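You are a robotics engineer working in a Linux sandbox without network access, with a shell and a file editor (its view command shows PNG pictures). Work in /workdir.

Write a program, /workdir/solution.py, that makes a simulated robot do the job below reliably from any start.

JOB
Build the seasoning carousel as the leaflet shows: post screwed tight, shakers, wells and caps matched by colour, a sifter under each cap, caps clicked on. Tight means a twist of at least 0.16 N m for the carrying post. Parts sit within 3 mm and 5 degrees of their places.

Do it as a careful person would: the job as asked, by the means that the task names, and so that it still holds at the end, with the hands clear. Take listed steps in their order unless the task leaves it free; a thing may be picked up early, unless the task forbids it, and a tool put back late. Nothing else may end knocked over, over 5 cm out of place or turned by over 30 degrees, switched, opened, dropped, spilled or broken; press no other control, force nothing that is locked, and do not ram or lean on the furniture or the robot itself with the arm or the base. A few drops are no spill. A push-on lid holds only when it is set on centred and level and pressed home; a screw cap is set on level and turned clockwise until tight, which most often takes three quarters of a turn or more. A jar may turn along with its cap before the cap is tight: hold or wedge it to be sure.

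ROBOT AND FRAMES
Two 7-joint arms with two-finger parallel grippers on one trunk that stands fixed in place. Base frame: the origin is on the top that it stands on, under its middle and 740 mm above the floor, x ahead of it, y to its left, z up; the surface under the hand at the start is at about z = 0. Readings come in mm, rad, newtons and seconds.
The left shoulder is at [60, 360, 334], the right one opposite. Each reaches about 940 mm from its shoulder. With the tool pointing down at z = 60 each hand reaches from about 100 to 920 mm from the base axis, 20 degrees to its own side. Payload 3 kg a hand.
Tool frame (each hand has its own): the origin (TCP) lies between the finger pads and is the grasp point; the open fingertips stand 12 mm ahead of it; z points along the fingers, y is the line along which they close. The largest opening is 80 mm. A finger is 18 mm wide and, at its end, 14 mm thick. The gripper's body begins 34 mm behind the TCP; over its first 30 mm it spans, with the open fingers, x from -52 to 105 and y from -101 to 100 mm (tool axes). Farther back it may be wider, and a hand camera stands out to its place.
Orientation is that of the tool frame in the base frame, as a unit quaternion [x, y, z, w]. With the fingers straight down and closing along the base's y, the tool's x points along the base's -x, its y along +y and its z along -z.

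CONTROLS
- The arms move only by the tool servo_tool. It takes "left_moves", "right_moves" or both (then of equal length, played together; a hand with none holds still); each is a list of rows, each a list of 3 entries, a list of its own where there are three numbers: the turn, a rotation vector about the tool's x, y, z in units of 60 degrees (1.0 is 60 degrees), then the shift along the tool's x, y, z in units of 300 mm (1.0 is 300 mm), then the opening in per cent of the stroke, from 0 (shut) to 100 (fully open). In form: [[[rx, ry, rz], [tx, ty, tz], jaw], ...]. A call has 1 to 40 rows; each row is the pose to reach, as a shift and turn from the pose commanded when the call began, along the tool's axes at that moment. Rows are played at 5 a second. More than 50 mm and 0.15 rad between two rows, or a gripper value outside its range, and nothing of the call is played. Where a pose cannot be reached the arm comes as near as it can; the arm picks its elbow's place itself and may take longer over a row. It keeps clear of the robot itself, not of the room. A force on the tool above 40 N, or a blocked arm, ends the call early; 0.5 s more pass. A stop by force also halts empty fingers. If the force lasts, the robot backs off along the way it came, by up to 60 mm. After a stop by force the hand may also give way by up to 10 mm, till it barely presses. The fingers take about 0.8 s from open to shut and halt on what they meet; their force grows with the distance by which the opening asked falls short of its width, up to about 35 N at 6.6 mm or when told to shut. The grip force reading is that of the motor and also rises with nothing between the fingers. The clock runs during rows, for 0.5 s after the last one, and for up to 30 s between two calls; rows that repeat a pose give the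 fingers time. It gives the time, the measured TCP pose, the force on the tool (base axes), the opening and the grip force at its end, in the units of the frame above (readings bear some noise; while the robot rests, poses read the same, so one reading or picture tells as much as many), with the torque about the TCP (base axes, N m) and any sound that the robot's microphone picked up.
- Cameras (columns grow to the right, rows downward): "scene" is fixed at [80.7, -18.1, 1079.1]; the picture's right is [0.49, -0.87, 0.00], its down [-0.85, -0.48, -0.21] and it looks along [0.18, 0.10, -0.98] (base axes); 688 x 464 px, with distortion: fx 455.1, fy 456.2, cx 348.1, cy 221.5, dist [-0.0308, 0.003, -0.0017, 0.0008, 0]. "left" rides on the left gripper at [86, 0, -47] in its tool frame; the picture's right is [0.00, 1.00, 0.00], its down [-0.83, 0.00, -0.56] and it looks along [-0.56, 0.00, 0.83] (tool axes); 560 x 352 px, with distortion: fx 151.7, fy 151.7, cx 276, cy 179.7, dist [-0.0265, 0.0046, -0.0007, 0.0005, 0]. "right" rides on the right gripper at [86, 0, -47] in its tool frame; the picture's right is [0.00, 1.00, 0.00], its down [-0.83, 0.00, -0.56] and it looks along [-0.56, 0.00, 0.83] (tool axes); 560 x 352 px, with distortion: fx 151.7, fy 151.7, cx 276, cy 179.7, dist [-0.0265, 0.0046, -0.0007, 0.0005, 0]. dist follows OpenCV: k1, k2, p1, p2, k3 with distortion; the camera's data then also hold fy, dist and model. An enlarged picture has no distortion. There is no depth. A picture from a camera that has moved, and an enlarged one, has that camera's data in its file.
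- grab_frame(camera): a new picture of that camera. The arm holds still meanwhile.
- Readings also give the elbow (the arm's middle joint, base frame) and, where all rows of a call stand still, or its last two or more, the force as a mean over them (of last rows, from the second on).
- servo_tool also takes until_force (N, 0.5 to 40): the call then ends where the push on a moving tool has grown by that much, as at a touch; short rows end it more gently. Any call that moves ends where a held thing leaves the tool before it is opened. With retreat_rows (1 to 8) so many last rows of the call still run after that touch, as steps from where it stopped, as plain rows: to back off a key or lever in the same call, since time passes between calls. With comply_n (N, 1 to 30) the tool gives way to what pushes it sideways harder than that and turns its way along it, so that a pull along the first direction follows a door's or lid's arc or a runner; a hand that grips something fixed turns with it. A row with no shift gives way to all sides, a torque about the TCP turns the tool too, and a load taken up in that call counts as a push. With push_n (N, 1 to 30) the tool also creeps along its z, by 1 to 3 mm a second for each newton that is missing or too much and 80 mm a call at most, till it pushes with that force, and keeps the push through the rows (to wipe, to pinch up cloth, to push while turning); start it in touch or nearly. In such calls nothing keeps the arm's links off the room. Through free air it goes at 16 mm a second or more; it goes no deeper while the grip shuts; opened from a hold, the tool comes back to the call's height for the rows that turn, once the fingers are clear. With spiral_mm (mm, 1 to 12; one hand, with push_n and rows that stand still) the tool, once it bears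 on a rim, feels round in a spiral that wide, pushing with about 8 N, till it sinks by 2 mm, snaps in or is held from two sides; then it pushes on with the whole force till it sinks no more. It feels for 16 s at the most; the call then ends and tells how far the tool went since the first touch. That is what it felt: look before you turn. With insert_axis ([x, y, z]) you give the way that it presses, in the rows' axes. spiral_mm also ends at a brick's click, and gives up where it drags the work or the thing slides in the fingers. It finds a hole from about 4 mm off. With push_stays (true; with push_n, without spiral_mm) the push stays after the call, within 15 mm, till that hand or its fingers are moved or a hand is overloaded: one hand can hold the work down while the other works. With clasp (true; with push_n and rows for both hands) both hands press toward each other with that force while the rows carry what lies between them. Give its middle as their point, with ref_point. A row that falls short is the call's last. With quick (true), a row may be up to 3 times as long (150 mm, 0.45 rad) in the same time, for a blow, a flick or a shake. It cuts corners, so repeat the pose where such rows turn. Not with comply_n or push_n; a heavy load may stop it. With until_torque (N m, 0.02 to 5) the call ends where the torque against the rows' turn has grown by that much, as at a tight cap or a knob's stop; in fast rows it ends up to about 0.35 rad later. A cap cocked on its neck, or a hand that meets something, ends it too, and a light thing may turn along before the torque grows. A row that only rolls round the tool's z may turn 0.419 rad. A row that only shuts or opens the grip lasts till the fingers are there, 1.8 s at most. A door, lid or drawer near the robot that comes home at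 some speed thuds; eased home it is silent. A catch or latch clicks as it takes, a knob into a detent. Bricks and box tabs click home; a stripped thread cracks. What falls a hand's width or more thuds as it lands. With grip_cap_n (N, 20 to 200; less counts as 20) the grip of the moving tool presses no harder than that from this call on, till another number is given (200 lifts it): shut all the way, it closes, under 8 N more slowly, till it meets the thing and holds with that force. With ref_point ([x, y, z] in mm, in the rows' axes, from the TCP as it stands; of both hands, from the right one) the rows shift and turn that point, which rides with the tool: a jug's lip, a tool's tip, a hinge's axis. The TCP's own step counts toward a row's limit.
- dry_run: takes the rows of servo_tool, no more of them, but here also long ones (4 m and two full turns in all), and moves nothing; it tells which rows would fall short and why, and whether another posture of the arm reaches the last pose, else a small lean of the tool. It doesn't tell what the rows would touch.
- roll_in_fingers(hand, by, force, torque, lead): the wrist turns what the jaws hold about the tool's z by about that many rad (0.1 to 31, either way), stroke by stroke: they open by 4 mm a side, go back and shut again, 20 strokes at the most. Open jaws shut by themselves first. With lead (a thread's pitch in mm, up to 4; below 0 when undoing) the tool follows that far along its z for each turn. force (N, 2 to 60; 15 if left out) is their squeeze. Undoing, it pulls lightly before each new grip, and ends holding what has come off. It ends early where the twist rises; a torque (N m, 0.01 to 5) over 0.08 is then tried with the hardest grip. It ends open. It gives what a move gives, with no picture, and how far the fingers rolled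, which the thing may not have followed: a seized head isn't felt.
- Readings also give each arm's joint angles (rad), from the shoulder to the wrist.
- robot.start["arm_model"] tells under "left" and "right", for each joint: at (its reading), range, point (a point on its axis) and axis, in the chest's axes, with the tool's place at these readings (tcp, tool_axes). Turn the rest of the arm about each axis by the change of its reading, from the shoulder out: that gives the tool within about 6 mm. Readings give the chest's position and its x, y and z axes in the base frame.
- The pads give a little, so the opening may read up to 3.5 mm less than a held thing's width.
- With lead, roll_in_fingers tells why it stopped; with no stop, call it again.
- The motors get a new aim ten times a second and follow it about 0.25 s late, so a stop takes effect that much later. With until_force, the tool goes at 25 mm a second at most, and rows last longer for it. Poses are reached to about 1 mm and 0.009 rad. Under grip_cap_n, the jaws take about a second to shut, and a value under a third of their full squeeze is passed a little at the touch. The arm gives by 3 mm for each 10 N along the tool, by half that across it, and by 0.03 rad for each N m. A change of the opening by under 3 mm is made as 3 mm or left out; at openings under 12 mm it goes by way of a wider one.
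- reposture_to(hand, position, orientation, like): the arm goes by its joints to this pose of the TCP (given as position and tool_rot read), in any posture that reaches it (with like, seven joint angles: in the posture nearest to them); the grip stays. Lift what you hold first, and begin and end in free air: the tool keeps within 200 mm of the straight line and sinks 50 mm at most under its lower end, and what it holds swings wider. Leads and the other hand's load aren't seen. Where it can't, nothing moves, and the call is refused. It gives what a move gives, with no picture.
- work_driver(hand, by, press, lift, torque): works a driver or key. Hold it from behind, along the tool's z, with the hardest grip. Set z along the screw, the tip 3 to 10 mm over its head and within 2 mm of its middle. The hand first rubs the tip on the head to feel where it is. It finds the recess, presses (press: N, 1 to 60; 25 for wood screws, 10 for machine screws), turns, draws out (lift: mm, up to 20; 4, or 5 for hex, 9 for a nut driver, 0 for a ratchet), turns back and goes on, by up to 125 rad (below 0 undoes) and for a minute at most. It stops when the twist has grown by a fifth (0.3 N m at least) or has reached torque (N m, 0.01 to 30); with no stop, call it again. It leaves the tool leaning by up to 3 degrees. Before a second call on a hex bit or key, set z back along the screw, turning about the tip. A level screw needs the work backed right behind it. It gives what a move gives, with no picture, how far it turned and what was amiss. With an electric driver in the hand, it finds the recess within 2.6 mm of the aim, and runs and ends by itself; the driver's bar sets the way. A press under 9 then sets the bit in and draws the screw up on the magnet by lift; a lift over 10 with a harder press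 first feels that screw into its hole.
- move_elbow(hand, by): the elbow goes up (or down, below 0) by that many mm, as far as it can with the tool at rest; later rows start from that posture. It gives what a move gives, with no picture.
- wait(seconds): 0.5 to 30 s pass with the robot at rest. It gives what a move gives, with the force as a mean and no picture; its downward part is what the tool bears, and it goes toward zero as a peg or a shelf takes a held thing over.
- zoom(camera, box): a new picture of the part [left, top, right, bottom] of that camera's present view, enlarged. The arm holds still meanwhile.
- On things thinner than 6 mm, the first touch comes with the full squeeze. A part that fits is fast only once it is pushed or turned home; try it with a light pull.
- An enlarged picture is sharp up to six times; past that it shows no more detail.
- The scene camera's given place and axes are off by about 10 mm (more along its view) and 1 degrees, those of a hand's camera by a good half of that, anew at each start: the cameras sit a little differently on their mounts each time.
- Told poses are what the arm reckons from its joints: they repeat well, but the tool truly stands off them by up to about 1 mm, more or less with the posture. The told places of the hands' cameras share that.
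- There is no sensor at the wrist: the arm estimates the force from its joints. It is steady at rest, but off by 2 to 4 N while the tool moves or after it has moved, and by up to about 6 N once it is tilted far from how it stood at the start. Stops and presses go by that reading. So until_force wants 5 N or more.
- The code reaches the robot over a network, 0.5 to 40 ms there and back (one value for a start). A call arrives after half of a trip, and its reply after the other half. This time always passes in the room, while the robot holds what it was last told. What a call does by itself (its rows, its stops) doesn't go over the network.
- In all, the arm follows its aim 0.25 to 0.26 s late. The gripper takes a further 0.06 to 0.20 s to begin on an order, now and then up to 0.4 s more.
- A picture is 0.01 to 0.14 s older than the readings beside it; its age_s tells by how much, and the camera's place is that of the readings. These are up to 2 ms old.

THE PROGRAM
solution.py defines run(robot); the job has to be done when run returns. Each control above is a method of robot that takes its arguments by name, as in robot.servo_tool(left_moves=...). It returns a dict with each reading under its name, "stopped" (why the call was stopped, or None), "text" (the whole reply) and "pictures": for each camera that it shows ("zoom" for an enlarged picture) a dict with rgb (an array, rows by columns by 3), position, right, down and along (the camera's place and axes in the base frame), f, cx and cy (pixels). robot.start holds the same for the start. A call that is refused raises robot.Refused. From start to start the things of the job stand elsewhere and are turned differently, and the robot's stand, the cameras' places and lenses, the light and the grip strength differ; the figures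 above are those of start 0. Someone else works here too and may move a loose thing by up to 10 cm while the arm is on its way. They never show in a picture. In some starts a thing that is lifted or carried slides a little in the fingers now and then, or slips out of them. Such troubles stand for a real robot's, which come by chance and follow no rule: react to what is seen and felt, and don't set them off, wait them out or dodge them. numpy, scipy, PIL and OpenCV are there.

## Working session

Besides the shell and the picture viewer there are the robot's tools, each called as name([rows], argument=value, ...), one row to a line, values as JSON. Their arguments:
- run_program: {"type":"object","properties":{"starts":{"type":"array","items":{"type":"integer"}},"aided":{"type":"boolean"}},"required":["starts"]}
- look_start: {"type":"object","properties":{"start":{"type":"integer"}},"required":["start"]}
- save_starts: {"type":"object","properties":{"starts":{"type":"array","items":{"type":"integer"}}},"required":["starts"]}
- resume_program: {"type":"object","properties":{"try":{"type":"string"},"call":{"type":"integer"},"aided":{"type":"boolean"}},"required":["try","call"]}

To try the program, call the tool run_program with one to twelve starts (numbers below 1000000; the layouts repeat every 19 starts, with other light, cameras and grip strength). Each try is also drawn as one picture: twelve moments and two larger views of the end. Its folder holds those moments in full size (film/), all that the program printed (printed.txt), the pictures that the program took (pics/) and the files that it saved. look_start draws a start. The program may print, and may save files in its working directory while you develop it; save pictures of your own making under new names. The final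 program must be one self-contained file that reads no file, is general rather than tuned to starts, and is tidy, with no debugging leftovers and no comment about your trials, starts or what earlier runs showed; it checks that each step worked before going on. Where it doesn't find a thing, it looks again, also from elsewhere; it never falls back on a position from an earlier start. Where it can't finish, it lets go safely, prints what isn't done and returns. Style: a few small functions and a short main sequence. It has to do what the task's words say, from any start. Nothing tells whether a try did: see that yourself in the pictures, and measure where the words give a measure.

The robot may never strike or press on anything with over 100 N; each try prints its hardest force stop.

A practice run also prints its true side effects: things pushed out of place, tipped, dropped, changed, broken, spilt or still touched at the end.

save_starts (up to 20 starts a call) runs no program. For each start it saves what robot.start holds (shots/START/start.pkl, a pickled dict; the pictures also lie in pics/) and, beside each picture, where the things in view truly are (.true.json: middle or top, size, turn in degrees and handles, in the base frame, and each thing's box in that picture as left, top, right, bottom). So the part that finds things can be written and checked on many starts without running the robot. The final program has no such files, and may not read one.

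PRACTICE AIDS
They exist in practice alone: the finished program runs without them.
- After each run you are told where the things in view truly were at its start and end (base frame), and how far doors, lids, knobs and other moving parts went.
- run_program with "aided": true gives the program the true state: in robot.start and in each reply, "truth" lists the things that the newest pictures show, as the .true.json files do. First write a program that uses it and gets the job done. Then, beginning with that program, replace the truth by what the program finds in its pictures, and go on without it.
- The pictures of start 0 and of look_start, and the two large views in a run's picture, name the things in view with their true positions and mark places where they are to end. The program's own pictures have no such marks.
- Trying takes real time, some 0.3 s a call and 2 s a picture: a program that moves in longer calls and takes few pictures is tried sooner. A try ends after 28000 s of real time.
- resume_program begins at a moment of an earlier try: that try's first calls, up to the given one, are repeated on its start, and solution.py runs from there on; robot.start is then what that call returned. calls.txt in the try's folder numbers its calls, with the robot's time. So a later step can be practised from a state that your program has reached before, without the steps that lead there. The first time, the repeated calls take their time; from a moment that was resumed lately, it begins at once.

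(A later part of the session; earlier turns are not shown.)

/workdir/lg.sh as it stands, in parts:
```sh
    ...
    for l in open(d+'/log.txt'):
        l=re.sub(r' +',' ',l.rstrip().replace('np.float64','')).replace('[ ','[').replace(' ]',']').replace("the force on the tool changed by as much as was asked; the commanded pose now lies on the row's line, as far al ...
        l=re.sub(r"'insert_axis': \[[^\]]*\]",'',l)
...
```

```bash
cd /workdir; for s in 62 72; do ./lg.sh 041_start$s 130 - | grep -v -E "^[0-9]+ (lower|hold|loc|STANDS|PLAN)" | sed 's/TRUE.*tilt/T/; s/#[0-9]* //' | awk '!/poor/ || n++<6' | head -64; done
```

```text
== 041_start62
183 STEP 2 post
197 FALL post way [442. 23. 135.]
240 STRAY post [442.3 23.4 54.4] tilt 0 score 0.69 T 0 33s
267 STEP 3 shaker blue
294 FALL blue shaker stop [415. 491. 114.]
348 SEARCH shaker [488. 426. 24.] 0.44 17s
369 STRAY shaker [488.5 425.1 22.9] tilt 90 score 0.59 T 90 39s
369 TURN blue shaker left w46 lean 15 tilt -90 -> lean 15 tilt -90 [440. 36. 23.] cost 1.3 1s
408 STRAY shaker [474.4 41.4 22.] tilt 90 score 0.56 T 90 25s
408 TURN blue shaker left w46 lean 30 tilt -90 -> lean -50 tilt -10 [380. -4. 5.] cost 3.4 1s
453 STRAY shaker [380.2 -6.7 34.2] tilt 0 score 0.67 T 0 31s
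517 STEP 5 shaker red
535 FALL red shaker there [382. 201. 146.]
588 SEARCH shaker [383. 201. 81.] 0.59 17s
609 STRAY shaker [382.5 201.7 78.6] tilt 2 score 0.66 T 0 49s
609 TURN red shaker right w46 lean 0 tilt -2 -> lean -2 tilt -0 [400. 16. 0.] cost 1.0 6s
652 STRAY shaker [399.5 15.6 34.4] tilt 1 score 0.76 T 0 31s
713 STEP 7 shaker green
732 FALL green shaker way [404. 378. 133.]
777 STRAY shaker [405.4 382.3 33.8] tilt 1 score 0.65 T 0 30s
899 STEP 11 sifter black
944 poor sifter [122.94 438.56 18. -0.6 -0.44 0.67] 0.18 T 0
944 SEARCH sifter [638. -55. 19.] 0.48 [322. 256. 107.] 0.37 [274. 616. 20.] 0.35 5s
958 poor sifter [612.72 -43.23 20.54 -0.13 0.79 0.6] -0.22 T 0
958 poor sifter [617.57 -42.58 20.53 -0.09 0.8 0.6] -0.22 T 0
980 poor sifter [320.72 255.15 106.2 -0.23 -0.18 -0.96] 0.29 T 0
996 poor sifter [272.96 634.5 19.12 -0.62 -0.08 -0.78] 0.10 T 0
996 poor sifter [269.84 630.32 19.95 -0.38 0.11 -0.92] 0.10 T 0
1047 STEP 12 sifter green
1048 !! fit_part no sifter was found
1078 SEARCH sifter [228. 258. 28.] 0.37 [248. 226. 106.] 0.36 [637. -67. 22.] 0.36 5s
1160 !! fit_part no sifter was found
1190 SEARCH sifter [637. -57. 21.] 0.48 [618. -374. 22.] 0.47 [618. 444. 21.] 0.42 5s
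1259 !! fit_part no sifter was found
1287 SEARCH sifter [402. 206. 20.] 0.36 [229. 264. 21.] 0.30 [401. 175. 25.] 0.29 6s
1380 !! fit_part no sifter was found
1409 SEARCH sifter [619. 439. 20.] 0.51 [615. -375. 23.] 0.47 [247. 228. 106.] 0.40 5s
1479 !! fit_part no sifter was found
1511 SEARCH sifter [622. 438. 21.] 0.48 [619. -401. 19.] 0.47 [639. -60. 20.] 0.47 6s
1574 !! fit_part no sifter was found
1604 SEARCH sifter [230. 260. 35.] 0.32 [403. 205. 24.] 0.31 [395. 223. 51.] 0.26 5s
1691 !! fit_part no sifter was found
1721 SEARCH sifter [638. -59. 19.] 0.48 [624. -391. 20.] 0.47 [621. 445. 23.] 0.45 5s
1792 !! fit_part no sifter was found
1820 SEARCH sifter [229. 261. 23.] 0.35 [247. 227. 107.] 0.34 [74. -255. 22.] 0.29 6s
1889 !! fit_part no sifter was found
1918 SEARCH sifter [635. -61. 22.] 0.37 [229. 269. 24.] 0.30 [403. 176. 19.] 0.28 6s
2006 !! fit_part no sifter was found
2006 _part, rig, kind, colour)
<run_path>.Lost: no sifter was found
== 041_start72
85 STEP 0 bearing
115 servo_tool right {} [297.7 -508.6 110.5] F [-0.5 -0.4 -1.9] w 50.9 right hand out of reach, approached as far as the arm can: row 
130 STEP 1 turntable
154 servo_tool right {'push_n': 8, 'spiral_mm': 3, } [300.1 -108.3 47.6] F [0.2 1.5 -1.2] w 33.3 the right tool went since the first t
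225 STEP 4 shaker yellow
238 servo_tool left {} [354.1 371.3 162.1] F [1.6 0.7 0.4] w 0.0 stopped in row 5 (left hand): the held thing left the tool; the comma
284 SEARCH shaker [374. 314. 24.] 0.48 [715. -184. 27.] 0.27 [737. -379. 27.] 0.25 15s
301 STRAY shaker [374.9 313.8 22.6] tilt 90 score 0.67 T 90 39s
301 TURN yellow shaker right w46 lean 0 tilt 90 -> lean 80 tilt 10 [400. -284. 4.] cost 3.9 2s
343 STRAY shaker [400.4 -282.9 34.4] tilt 1 score 0.73 T 0 25s
371 STEP 5 shaker red
389 FALL red shaker up [394. 29. 41.]
429 STRAY shaker [381.9 27.9 33.9] tilt 1 score 0.70 T 0 29s
459 STEP 6 shaker black
476 FALL black shaker way [329. 92. 126.]
517 STRAY sifter [336.3 188.9 7.2] tilt 4 score 0.82 T 0 26s
536 STRAY shaker [364.8 122.5 34.1] tilt 1 score 0.66 T 0 24s
562 STEP 7 shaker green
578 reposture_to left [236. -74.9 251.7] F [-2.3 0.4 1.9] w 0.0 stopped (left hand): the held thing left the tool; the commanded pose 
578 !! fit_part the left arm stopped on its way: stopped (left hand): the held thing left the tool; the commanded pose is now the meas
624 SEARCH shaker [704. 384. 30.] 0.37 [232. -129. 66.] 0.29 [167. -548. 34.] 0.17 16s
636 poor shaker [725.04 373.55 37.63 0.78 -0.01 0.62] -0.05 T 0
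636 poor shaker [748.13 370.24 33.16 0.93 -0. 0.37] -0.05 T 0
656 STRAY shaker [233.4 -127.5 66.4] tilt 93 score 0.54 T 93 29s
656 !! blockers the green shaker is out of reach
656 !! fit_part the green shaker is out of reach
656 !! fit_part no shaker was found
706 SEARCH shaker [232. -129. 66.] 0.31 [694. 302. 22.] 0.20 [75. 456. 28.] 0.19 16s
727 STRAY shaker [233.2 -127.8 66.1] tilt 92 score 0.53 T 93 47s
727 !! blockers the green shaker is out of reach
727 !! fit_part the green shaker is out of reach
727 !! fit_part no shaker was found
775 SEARCH shaker [710. 276. 23.] 0.33 [232. -129. 66.] 0.33 [80. 453. 27.] 0.23 15s
782 poor shaker [735.88 303.48 31.1 -0.95 -0.01 -0.32] 0.06 T 0
782 poor shaker [749.69 316.01 30.86 0.93 0.03 0.36] 0.11 T 0
802 STRAY shaker [233.4 -128.1 65.6] tilt 93 score 0.53 T 93 27s
802 !! blockers the green shaker is out of reach
802 !! fit_part the green shaker is out of reach
802 !! fit_part no shaker was found
852 SEARCH shaker [696. 303. 20.] 0.22 [79. 453. 28.] 0.19 [168. -551. 34.] 0.18 16s
865 poor shaker [733.4 323.67 34.4 -0.93 -0.04 -0.37] -0.04 T 0
865 poor shaker [734.85 317.63 30.85 -0.94 0.01 -0.35] -0.05 T 0
909 STRAY shaker [233.6 -128.1 66.4] tilt 92 score 0.54 T 93 30s
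909 !! blockers the green shaker is out of reach
909 !! fit_part the green shaker is out of reach
909 !! fit_part no shaker was found
959 SEARCH shaker [731. 380. 28.] 0.32 [83. 450. 31.] 0.23 [166. -549. 38.] 0.21 15s
1016 STRAY shaker [233.6 -128.4 66.] tilt 92 score 0.53 T 93 36s
1016 !! blockers the green shaker is out of reach
1016 !! fit_part the green shaker is out of reach
1016 n turn_over
<run_path>.Trouble: the green shaker is out of reach
```

```bash
cd /workdir && ./lg.sh 041_start62 260 all | awk '$1>=896 && $1<=945' | cut -c1-400; grep SURVEY runs/041_start62/log.txt | sed 's/np.float64//g; s/  */ /g' | sed -n '1p;5,7p' | cut -c1-420; for s in 66 67; do ./lg.sh 041_start$s 130 - | grep -v -E "^[0-9]+ (lower|hold|loc|STANDS|PLAN)" | sed 's/TRUE.*tilt/T/; s/#[0-9]* //' | awk '!/poor/ || n++<3' | head -56; done
```

```text
899 loc sifter [366.2 189. 93.1] d [-2.4 0.1 0.1] q 0.99 #109
899 STEP 11 sifter black
900 PLAN sifter [126. 447. 0.] -> [320. 253. 93.] None 0.3s
900 PLAN sifter [126. 447. 0.] -> [340. -4. 0.] left 57 cost 41.4 0.9s
905 loc sifter [127.8 448.1 0.] d [1.8 1.1 0.] q 0.93 #110
908 loc sifter [127.8 448.2 0.2] d [0. 0.1 0.2] q 0.97 #111
913 !! fit_part the sifter is not held
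930 SURVEY -424.0 800.0 [563.24 190.06 0.04 460.] [('yellow cap', 165, 159), ('green cap', 186, -114), ('blue cap', 110, -141), ('red cap', 217, 56), ('black cap', 244, -214), ('sifter', 261, 635), ('sifter', 114, 434)] 23s
930 SPIN [0. 0. 0.]
944 poor sifter [122.94 438.56 18. -0.6 -0.44 0.67] 0.18 TRUE [116.0, 434.0, 8.0] tilt 0
944 !! measure_stray no sifter lies there
944 !! see_to no sifter lies there
944 SEARCH sifter [638. -55. 19.] 0.48 [322. 256. 107.] 0.37 [274. 616. 20.] 0.35 5s
 101 131 SURVEY -424.0 800.0 [562.34 187.07 0.06 460. ] [('turntable', 380, -25), ('red cap', 217, 58), ('yellow cap', 166, 159), ('green cap', 186, -114), ('bearing', 328, -240), ('blue cap', 111, -141), ('sifter', 288, 359), ('black cap', 245, -215), ('sifter', 161, 232), ('sifter', 233, 468), ('sifter', 126, 447), ('sifter', 261, 636), ('black shaker', 313, 527), ('red shaker', 378, 317), ('blue shaker', 396, 497)
 756 1371 SURVEY -424.0 800.0 [562.34 187.07 0.06 460. ] [('yellow cap', 165, 159), ('blue cap', 110, -141), ('green cap', 185, -114), ('sifter', 288, 359), ('red cap', 216, 57), ('sifter', 233, 468), ('black cap', 245, -215), ('sifter', 126, 447), ('sifter', 261, 636), ('sifter', 360, -205), ('green shaker', 404, 384)] 25s
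 930 1629 SURVEY -424.0 800.0 [563.24 190.06 0.04 460. ] [('yellow cap', 165, 159), ('green cap', 186, -114), ('blue cap', 110, -141), ('red cap', 217, 56), ('black cap', 244, -214), ('sifter', 261, 635), ('sifter', 114, 434)] 23s
1062 1825 SURVEY -424.0 800.0 [562.34 187.07 0.06 460. ] [('yellow cap', 165, 159), ('blue cap', 110, -141), ('green cap', 186, -114), ('black cap', 245, -214), ('red cap', 216, 57), ('sifter', 115, 434)] 19s
== 041_start66
86 STEP 0 bearing
155 STRAY bearing [231.6 -597.2 3.4] tilt 0 score 0.96 T 0 37s
276 STEP 2 post
290 FALL post up [414. -612. 30.]
325 STRAY post [414. -612.2 54.] tilt 0 score 0.66 T 0 22s
355 STEP 3 shaker blue
488 STEP 7 shaker green
501 FALL green shaker stop [312. 3. 114.]
579 STRAY sifter [146.4 -66.2 8.] tilt 1 score 0.81 T 0 37s
579 SEARCH shaker [255. 15. 23.] 0.45 15s
601 STRAY shaker [256.4 15.7 22.7] tilt 90 score 0.60 T 90 42s
601 TURN green shaker right w46 lean 0 tilt 90 -> lean 80 tilt 10 [220. -4. 4.] cost 3.6 3s
641 STRAY shaker [220.5 -1.6 33.4] tilt 1 score 0.66 T 0 31s
673 STEP 8 sifter blue
705 STEP 9 sifter yellow
722 FALL sifter way [387. -190. 159.]
782 poor sifter [397.05 -149.61 14.87 -0.2 0.03 -0.98] 0.43 T 0
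782 SEARCH sifter [395. -149. 14.] 0.48 [369. -203. 106.] 0.43 [333. -271. 107.] 0.33 9s
801 poor sifter [395.93 -148.93 6.89 -0.03 -0.07 1.] 0.54 T 0
819 poor sifter [362.3 -202.47 106.56 -0.13 -0.02 -0.99] 0.33 T 0
889 STEP 10 sifter red
906 FALL sifter way [213. 111. 92.]
964 STRAY sifter [254.7 75.3 7.7] tilt 2 score 0.82 T 0 23s
985 SEARCH sifter [396. -149. 15.] 0.50 [72. 249. 41.] 0.34 [369. -202. 107.] 0.30 9s
1015 REFUSED reposture_to was refused: it found no way there; nothing moved
1120 STEP 12 sifter green
1121 !! fit_part no sifter was found
1177 SEARCH sifter [748. -298. 23.] 0.60 [395. -149. 15.] 0.49 10s
1230 !! fit_part no sifter was found
1287 SEARCH sifter [746. -309. 18.] 0.54 [395. -150. 13.] 0.52 [404. 32. 20.] 0.33 10s
1360 !! fit_part no sifter was found
1399 SEARCH sifter [401. 23. 23.] 0.57 [401. 79. 20.] 0.54 [398. 118. 20.] 0.52 5s
1474 !! fit_part no sifter was found
1532 SEARCH sifter [395. -150. 15.] 0.53 [404. 24. 22.] 0.32 [404. 83. 19.] 0.25 9s
1612 !! fit_part no sifter was found
1672 SEARCH sifter [405. 20. 19.] 0.30 [399. 103. 22.] 0.29 [426. -209. 19.] 0.27 10s
1756 !! fit_part no sifter was found
1813 SEARCH sifter [395. -149. 15.] 0.53 [406. 50. 20.] 0.33 [400. 84. 24.] 0.26 9s
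1891 !! fit_part no sifter was found
1941 SEARCH sifter [244. -179. 107.] 0.49 [401. 70. 22.] 0.27 [405. 20. 20.] 0.27 13s
2015 !! fit_part no sifter was found
2073 SEARCH sifter [395. -149. 15.] 0.54 [706. 363. 20.] 0.41 [244. -180. 106.] 0.30 9s
2148 !! fit_part no sifter was found
2208 SEARCH sifter [395. -149. 14.] 0.53 [408. 32. 18.] 0.30 [79. -254. 22.] 0.29 8s
2257 REFUSED reposture_to was refused: it found no way there; nothing moved
2281 !! fit_part no sifter was found
2281 _part, rig, kind, colour)
<run_path>.Lost: no sifter was found
== 041_start67
86 STEP 0 bearing
111 !! locate bearing [338.4 -194.53 0.] q 0.03 #2
112 !! fit_part the bearing is not where it was
160 STEP 1 turntable
240 STEP 2 post
253 FALL post stop [511. -185. 105.]
294 STRAY post [511.2 -185.3 54.6] tilt 0 score 0.60 T 0 29s
420 STEP 6 shaker black
435 FALL black shaker way [378. 425. 142.]
487 SEARCH shaker [362. 302. 23.] 0.30 16s
504 STRAY shaker [362.3 302.7 22.8] tilt 90 score 0.45 T 90 41s
504 TURN black shaker right w68 lean 0 tilt 0 -> lean 0 tilt 0 [420. 36. 0.] cost 2.3 1s
548 STRAY shaker [420.8 35.4 22.8] tilt 91 score 0.48 T 90 33s
548 TURN black shaker left w46 lean -15 tilt 91 -> lean 76 tilt 0 [380. -4. 0.] cost 2.6 2s
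589 STRAY shaker [381.3 -3.7 34.] tilt 1 score 0.61 T 0 31s
650 STEP 8 sifter blue
707 FALL sifter there [243. 159. 188.]
763 SEARCH sifter [243. 160. 108.] 0.72 [720. 670. 23.] 0.56 [502. 521. 21.] 0.36 13s
782 STRAY sifter [243. 160. 100.6] tilt 3 score 0.77 T 0 40s
809 STEP 10 sifter red
855 FALL sifter stop [377. -9. 86.]
898 STRAY sifter [377.2 -0.3 7.3] tilt 3 score 0.83 T 0 25s
990 STEP 13 cap blue
1018 servo_tool right {'push_n': 8, 'spiral_mm': 3, } [242.2 158.5 114.5] F [1.3 -0.1 3.2] w 48.6 the right tool went since the first t
1027 STEP 14 cap yellow
1042 FALL yellow cap stop [133. 156. 103.]
1082 STRAY cap [130.1 159.4 10.1] tilt 4 score 1.01 T 0 26s
1180 STEP 17 cap green
1223 DONE
```

```bash
cd /workdir && ls && wc -l src/*.py && cat build.sh && cat src/b_room.py src/f_survey.py
```

```text
__pycache__
build.sh
dev.py
devlib.py
edit.py
evs.sh
exp.py
exp_drop.py
exp_drop_body.py
exp_fall.py
exp_fall_body.py
exp_full.py
exp_slip.py
exp_slip_body.py
exphead.py
explay.py
kin0.py
lg.sh
mkdrop.sh
mkfall.sh
mont.py
ovm.sh
pics
runs
shots
sim.py
simall.sh
solution.py
src
start0
tmp
  163 src/a_kin.py
  131 src/b_room.py
  205 src/c_rig.py
  184 src/d_sight.py
  119 src/e_parts.py
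  218 src/f_survey.py
  116 src/g_close.py
  187 src/h_plan.py
  276 src/i_hands.py
  293 src/j_strays.py
   44 src/k_steps.py
   14 src/z_main.py
 1950 total
#!/bin/sh
cd /workdir
if [ "$1" = final ]; then cat src/[a-z]_*.py > solution.py
else
  cat src/[a-y]_*.py exphead.py > solution.py
  if [ -n "$1" ]; then python -c "
import base64,pickle
b=open('$1','rb').read(); print('import base64; RESUME = pickle.loads(base64.b64decode(%r))' % base64.b64encode(b))" >> solution.py
  python -c "import pickle; print('resume at call', pickle.load(open('$1','rb'))['calls'])"
  else echo "RESUME = None" >> solution.py; fi
  cat ${EXP:-exp.py} >> solution.py
fi
python -m py_compile solution.py


# ---------------------------------------------------------------- clearance

def row_of(a, b, count, radius):
    return [(*p, radius) for p in np.linspace(a, b, count)]


def both_sides(balls):
    return balls + [(x, -y, z, r) for x, y, z, r in balls]


# The robot as balls (x, y, z, radius) in the frames of its links; 8 is the tool.
ARM_BALLS = {
    0: row_of((0, 0, 10), (0, 0, 120), 4, 66) + both_sides([(-45, 30, 15, 60), (-100, 30, 25, 60)])
    + [(-60, 0, 75, 62)],
    1: row_of((0, 0, -170), (0, 0, -120), 2, 57) + [(0, -35, -60, 57)] + row_of((0, -25, 0), (0, -75, 0), 2, 58),
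    2: row_of((0, 0, 25), (0, 0, 75), 2, 58) + [(0, -60, 35, 57)] + row_of((0, -120, 0), (0, -170, 0), 2, 57),
    3: [(0, 0, -95, 57), (35, 25, -50, 55)] + row_of((82, 25, 0), (82, 62, 0), 2, 55),
    4: row_of((0, 0, 25), (0, 0, 62), 2, 55) + [(-45, 50, 25, 55), (-82, 95, 0, 57)],
    5: [(0, 0, -225, 56), (0, 35, -180, 48)] + row_of((0, 70, -135), (0, 88, -50), 3, 36)
    + [(0, 35, 0, 50), (0, 82, 0, 50)],
    6: [(0, 0, 5, 50), (45, 5, 0, 46)] + row_of((88, -15, 0), (88, 38, 0), 2, 47),
    8: [(0, 0, -135, 47)] + both_sides([(0, 62, -130, 28)] + row_of((0, 12, -88), (0, 78, -88), 4, 27)
                                      + row_of((0, 11, -60), (0, 80, -60), 4, 24)
                                      + row_of((11, 7, -44), (11, 92, -44), 6, 9)
                                      + row_of((-11, 7, -44), (-11, 92, -44), 6, 9) + [(-46, 10, -51.5, 8)])
    + [(-40, 0, -70, 20), (90, 0, -69, 23), (55, 0, -86, 14)],
}
BALL_LINK = np.array([k for k, balls in ARM_BALLS.items() for _ in balls])
BALLS = np.array([b for balls in ARM_BALLS.values() for b in balls], float)
MAST = np.array([(-5, 0, 25, -50, 1200), (0, 0, 72, -50, 140)], float)
ROBOT_FEET = [(np.zeros(3), 60)] + [(ARM_FOOT * MIRROR[hand], 66) for hand in HANDS]
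LEAFLET_SLOPE, LEAFLET_HEIGHT, LEAFLET_WIDTH = np.radians(62), 285.0, 430.0


def finger_balls(gap):
    y = gap / 2
    return np.array(both_sides([(3, y + 7, 5, 7), (-3, y + 7, 5, 7), (0, y + 8, -6, 9), (0, y + 17, -26, 12)]))


def place_balls(hand, q, extra):
    """Centres, radii and link numbers of the arm's balls and of extra ones that ride with the tool."""
    balls = np.concatenate([BALLS, extra])
    link = np.concatenate([BALL_LINK, np.full(len(extra), 9)])
    origins, axes = link_frames(hand, q)
    centres = np.concatenate([origins[:, min(k, 8), None] + balls[link == k, :3] @ axes[:, min(k, 8)].swapaxes(1, 2)
                              for k in np.unique(link)], 1)
    return centres.astype(np.float32), balls[:, 3].astype(np.float32), link


def ball_gap(a, radii_a, b, radii_b):
    square = (a * a).sum(-1)[..., :, None] + (b * b).sum(-1)[..., None, :] - 2 * a @ b.swapaxes(-1, -2)
    return (np.sqrt(np.maximum(square, 0)) - radii_a[:, None] - radii_b).min((-1, -2))


def cylinder_gap(centres, radii, cylinders):
    """Least gap to upright cylinders (x, y, radius, bottom, top)."""
    x, y, radius, bottom, top = np.array(cylinders, np.float32).reshape(-1, 5).T[..., None, None]
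    side = np.sqrt((centres[..., 0] - x) ** 2 + (centres[..., 1] - y) ** 2) - radius
    end = np.maximum(bottom - centres[..., 2], centres[..., 2] - top)
    return (np.sqrt(np.maximum(side, 0) ** 2 + np.maximum(end, 0) ** 2) - radii).min((0, 2), initial=1000)


def self_gap(centres, radii, link):
    def between(a, b):
        return ball_gap(centres[:, a], radii[a], centres[:, b], radii[b])
    return np.minimum.reduce([
        between(link <= 2, (link == 5) | (link == 6)) - 2, between((link >= 1) & (link <= 4), link >= 8) - 11,
        between(link == 0, link >= 8) + 8, between(link == 5, (link >= 8) & (radii < 40)) + 25])


def column_gap(points, axes):
    """The controller keeps a rough hull of the gripper well away from the feet of the arms."""
    hull = np.array(both_sides([(0, 47, 0, 20), (0, 86, -53, 25)]) + [(89, 0, -64, 23), (-5, 0, -47, 52)])
    columns = [(ARM_FOOT[0], side * ARM_FOOT[1], 87, 0, 200) for side in (1, -1)]
    return cylinder_gap(points[:, None] + hull[:, :3] @ axes.swapaxes(1, 2), hull[:, 3], columns)


@dataclass
class Room:
    """What stands round the robot. What is not seen yet is taken to be near and high."""
    right: float = -430.0
    left: float = 430.0
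    front: float = 760.0
    leaflet: tuple = (420.0, 0.0, 0.0, 1400.0)  # x, y and yaw of its lower edge, and its width
    clutter: float = 110.0
    parts: list = field(default_factory=list)
    surveyed: bool = False
    shaken: bool = False  # a part has fallen, so not all need stand upright

    def fixed_gap(self, centres, radii):
        """Gap to the walls, the curtain, the cabinet beside the table, the camera mast and the leaflet."""
        x, y, z = np.moveaxis(centres, -1, 0)
        wall = y - (self.right - 85)
        curtain = np.hypot(np.maximum(y - (self.right - 40), 0), np.maximum(230 - x, 0))
        cabinet = np.hypot(np.maximum(self.left - y, 0), np.maximum(z - 60, 0))
        *middle, yaw, width = self.leaflet
        behind, beside, _ = np.moveaxis((centres - [*middle, 0]) @ turn(2, yaw), -1, 0)
        face = np.maximum(z * np.cos(LEAFLET_SLOPE) - behind * np.sin(LEAFLET_SLOPE), z - LEAFLET_HEIGHT)
        leaflet = np.hypot(np.maximum(face, 0), np.maximum(np.abs(beside) - width / 2, 0))
        leaflet -= np.clip(z / 8, 2, 10)
        gap = np.minimum.reduce([wall - 20, curtain - 20, cabinet, self.front - x, leaflet, 1000 - z])
        return np.minimum((gap - radii).min(1), cylinder_gap(centres, radii, MAST) - 10)

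    def part_gap(self, centres, radii, skip=()):
        solids = [solid for part in self.parts if part not in skip for solid in part.solids()]
        return cylinder_gap(centres, radii, solids)

    def missing(self, kind):
        return kind.count - sum(part.kind is kind for part in self.parts)

    def mounted(self):
        return [part for part in self.parts if part.mounted]

    def loose(self):
        return [part for part in self.parts if not part.mounted]

    @contextmanager
    def supposing(self, parts):
        """For planning: the room as it would be with these parts."""
        real, self.parts = self.parts, parts
        try:
            yield
        finally:
            self.parts = real

    def find(self, kind, colour="", mounted=False):
        """The parts of a kind, and of a colour if they have one."""
        return [part for part in self.parts
                if part.kind is kind and part.mounted == mounted and part.colour in ("", colour or part.colour)]


# ---------------------------------------------------------------- looking round

def joint_score(views, outline, bases, slack):
    """An outline's score over those of the views that show each base."""
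    total, count = np.zeros(len(bases)), np.full(len(bases), 0.3)
    for view in views:
        shown = view.shows(bases + max(rim[1] for rim in outline.rims) * UP, 20) & view.shows(bases, 20)
        if shown.any():
            total[shown] += outline_score(view, outline, bases[shown], slack=slack)
            count[shown] += 1
    return total / count


def likely_places(views, outline, room, count):
    """The best (score, base) of an outline on the table."""
    xs, ys = np.arange(50, 640, 5), np.arange(room.right, room.left, 5)
    bases = grid(xs, ys, [0])
    score = joint_score(views, outline, bases, 2.5)
    peaks = np.flatnonzero(score == ndimage.maximum_filter(score.reshape(len(xs), -1), 5).ravel())
    places = []
    for peak in peaks[np.argsort(-score[peaks])][:count]:
        near = around(bases[peak], 4, 1)
        fine = joint_score(views, outline, near, 1.0)
        places.append((fine.max(), near[fine.argmax()]))
    return sorted(places, key=lambda place: -place[0])


def line_scores(views, starts, ends):
    """How well straight edges between pairs of points are seen."""
    def score(lines):
        points = lines[:, :1] + np.linspace(0, 1, 30)[:, None] * lines[:, 1:]
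        total, count = 0.0, 5.0
        for view in views:
            shown = view.shows(points)
            total += (edge_match(view, points, lines[:, 1:] / 100, view.blur((starts + ends) / 2, 3.0)) * shown).sum(1)
            count += shown.sum(1)
        return total / count
    return in_chunks(score, np.stack([starts, ends - starts], 1), 3000)


def table_edge(view, side):
    """The y of the first long straight edge to a side (1 or -1) of the arms, or of the last table in view."""
    y, slant = grid(side * np.arange(380, 900, 4), np.arange(-8, 9, 4)).T
    starts, ends = np.c_[np.full(len(y), 170), y - slant, 0 * y], np.c_[np.full(len(y), 480), y + slant, 0 * y]
    score = line_scores([view], starts, ends)
    found = (score > 0.6) | ~view.shows((starts + ends) / 2, 10) | (np.abs(y) == np.abs(y).max())
    return y[found.argmax()]


def find_leaflet(views, room, margin):
    """Finds the leaflet that leans at the back of the table by its lower edge and its sides."""
    def edges(poses):
        middle, half = poses * [1, 1, 0], LEAFLET_WIDTH / 2 * heading(poses[:, 2] + QUARTER)
        return middle - half, middle + half

    poses = grid(np.arange(400, 640, 5), np.arange(room.right + 200, room.left - 200, 45), np.arange(-0.7, 0.7, 0.02))
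    poses = poses[np.argsort(-line_scores(views, *edges(poses)))[:40]]
    poses = (poses + np.arange(-90, 91, 3)[:, None, None] * heading(poses[:, 2] + QUARTER)).reshape(-1, 3)
    rise = 70 * (np.cos(LEAFLET_SLOPE) * heading(poses[:, 2]) + np.sin(LEAFLET_SLOPE) * UP)
    score = 2 * line_scores(views, *edges(poses)) + sum(line_scores(views, end, end + rise) for end in edges(poses))
    if score.max() / 4 > 0.35:
        room.leaflet = (*poses[score.argmax()], LEAFLET_WIDTH + 2 * margin)


def look_from(rig, hand, point, distance, leans, yaws=np.arange(0, 360, 15)):
    """Takes the empty hand to where its camera has a point before it."""
    lens = rig.lens[hand]
    axes = np.array([tool_axes(yaw, lean) for yaw in yaws for lean in leans])
    sight = np.array([0, -0.2, 0.98]) @ lens.axes
    go_to_any(rig, hand, point - axes @ (lens.at + distance * sight), axes)


def overview(rig, y, x, reach=100):
    """A picture of the table's whole depth, from high above."""
    hand = "left" if y > 0 else "right"
    look_from(rig, hand, np.array([x, y, 0]), 430, [22], [180, 172, 188])
    return photograph(rig, hand, np.array([(x - 280, y - reach, 0), (x + 300, y + reach, 0)]))


def find_foot(view, near, reach):
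    """The foot's place as one picture shows it, its height taken from its size."""
    bases = around(near, reach, 2)
    base = bases[outline_score(view, FOOT.outline, bases, slack=2).argmax()]
    sight = (view.eye - base) / norm(view.eye - base)
    bases = np.concatenate([around(base + nearer * sight, 3, 1) for nearer in np.arange(-24, 25, 2)])
    base = bases[outline_score(view, FOOT.outline, bases, slack=0.6).argmax()]
    return fit_outlines(lambda place: [(view, FOOT.outline, place, UP)], base, [5, 5, 8], (1.5, 1.0, 0.7))


def fit_mount(views, bases, high):
    """The error of a camera's mount and the foot's place that make the views agree, and how well they do.

    The arm errs a little differently in the high views than in the low ones.
    """
    def scene(values):
        for view in views:
            view.place(values[:6])
        return [(view, FOOT.outline, np.append(values[6:8] + up * values[8:], 0), UP) for view, up in zip(views, high)]

    def misses(values):
        gaps = [view.eye + seen @ view.axes - base for (view, _, base, _), seen in zip(scene(values), sights)]
        return np.concatenate([*gaps, (values - start) / spread / 4])

    start, spread = np.r_[np.zeros(6), bases[0][:2], 0, 0], np.array([6, 6, 8, 0.01, 0.01, 0.01, 20, 20, 0.7, 0.7])
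    sights = [view.axes @ (base - view.eye) for view, base in zip(views, bases)]
    rough = least_squares(misses, start, x_scale=spread, loss="soft_l1").x
    values, share = fit_outlines(scene, rough, spread, (1.5, 1.0, 0.7, 0.7))
    return values[:6], np.append(values[6:8], 0), share


def calibrate(rig, hand, foot):
    """Finds the error of a camera's mount: the wrist rolls the camera round the foot at two heights."""
    views, bases, high = [], [], []
    axes = tool_axes(np.arange(0, 360, 30), 0)
    for up, offset in enumerate([(0, 0, 150), (50, 0, 290)]):
        go_to_any(rig, hand, np.tile(foot.base + offset, (len(axes), 1)), axes, spare=20)
        for roll in np.linspace(JOINT_LOW[6] + 0.5, JOINT_HIGH[6] - 0.5, 4)[::-1 if up else 1]:
            try:
                travel(rig, hand, [np.append(rig.joints(hand)[:6], roll)])
            except Trouble:
                continue
            view = photograph(rig, hand, drum(foot.base, 100, 30))
            base, share = find_foot(view, foot.base, 36)
            if share > 0.3:
                views, bases, high = views + [view], bases + [base], high + [up]
    if len(views) < 6:
        raise Trouble(f"the {hand} camera has too few views of the foot")
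    rig.mount[hand], foot.base, share = fit_mount(views, bases, high)
    if share < 0.35:
        raise Trouble(f"the {hand} camera's views of the foot do not agree")


def foot_place(views, room):
    score, base = likely_places(views, FOOT.outline, room, 3)[0]
    if score < 0.4:
        raise Trouble("the foot was not found")
    return base


def follow_foot(views, room):
    """While the foot shows, it is seen whether someone has moved it."""
    if not room.find(TURNTABLE, mounted=True):
        shift = foot_place(views, room) - room.find(FOOT, mounted=True)[0].base
        for part in room.mounted() if norm(shift) > 10 else []:
            part.base = part.base + shift


def follow_turntable(views, room):
    """Sees by the outlines and the colours over the wells how far a falling part has turned the turntable."""
    def turned(part, angle):
        return centre + turn(2, angle) @ (part.base - centre)

    def misfit(angle):
        painted = [[part for part in stack if part.kind.paint][-1] for stack in stacks]
        return sum(norm(paint_of(views, part.kind, turned(part, angle)) - COLOURS[part.colour]) for part in painted)

    centre, angles = room.find(FOOT, mounted=True)[0].base, np.radians(np.arange(360))
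    stacks = [[part for part in room.mounted() if part.colour == colour] for colour in COLOURS]
    score = sum(joint_score(views, stack[-1].kind.outline, turned(stack[-1], angles), 1.2) for stack in stacks)
    angle = min(angles[score.reshape(5, 72).max(0).argmax()::72], key=misfit)
    for part in itertools.chain(*stacks):
        part.base = turned(part, angle)


def find_edges(rig, views):
    for view, hand in zip(views, HANDS):
        view.place(rig.mount[hand])
    rig.room.left, rig.room.right = table_edge(views[0], 1), table_edge(views[1], -1)


def find_room(rig):
    """Finds the table's edges, the leaflet and the foot; gives the views, one from each hand."""
    views = [overview(rig, y, 330, 900) for y in np.array([150, -150]) + rig.random.uniform(-30, 30)]
    find_edges(rig, views)
    find_leaflet(views, rig.room, 80)
    rig.room.parts = [Part(FOOT, foot_place(views, rig.room), mounted=True)]
    return views


def pick_out(views, room, wanted):
    """Loose parts that the views show, up to so many of each kind; the surest are taken first."""
    places = [(score + (kind is TURNTABLE), kind, base) for kind, count in wanted.items() if count
              for score, base in likely_places(views, kind.outline, room, count + 14) if score > kind.least_score]
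    found = []
    for _, kind, base in sorted(places, key=lambda place: -place[0]):
        taken = [(part.base, part.kind.radius) for part in room.mounted() + found] + ROBOT_FEET
        if (sum(part.kind is kind for part in found) < wanted[kind]
                and all(norm((base - other)[:2]) > radius + min(kind.radius - 8, 40) for other, radius in taken)):
            found.append(Part(kind, base))
    for kind in (SHAKER, CAP):
        coloured = [part for part in found if part.kind is kind]
        names = [name for name in COLOURS if not room.find(kind, name, mounted=True)]
        for part, name in zip(coloured, deal_colours([paint_of(views, kind, part.base) for part in coloured], names)):
            part.colour = name
    return found


def survey(rig):
    """Looks over the table for all parts that are not mounted yet, again from elsewhere while any is missing."""
    room, views = rig.room, []
    room.clutter = Room.clutter
    wanted = {kind: kind.count - sum(part.kind is kind for part in room.mounted()) for kind in LOOSE_KINDS}
    for x, count in (330, 4), (450, 5), (250, 3):
        for y in np.linspace(room.left - 220, room.right + 220, count) + rig.random.uniform(-25, 25):
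            try:
                views.append(overview(rig, y, x))
            except Trouble:
                continue
        with suppress(Trouble):
            follow_foot(views, room)
        found = pick_out(views, room, wanted)
        if len(found) == sum(wanted.values()):
            break
    find_leaflet(views, room, 15)
    room.parts, room.clutter, room.surveyed = room.mounted() + found, 0.0, True
    return views
```

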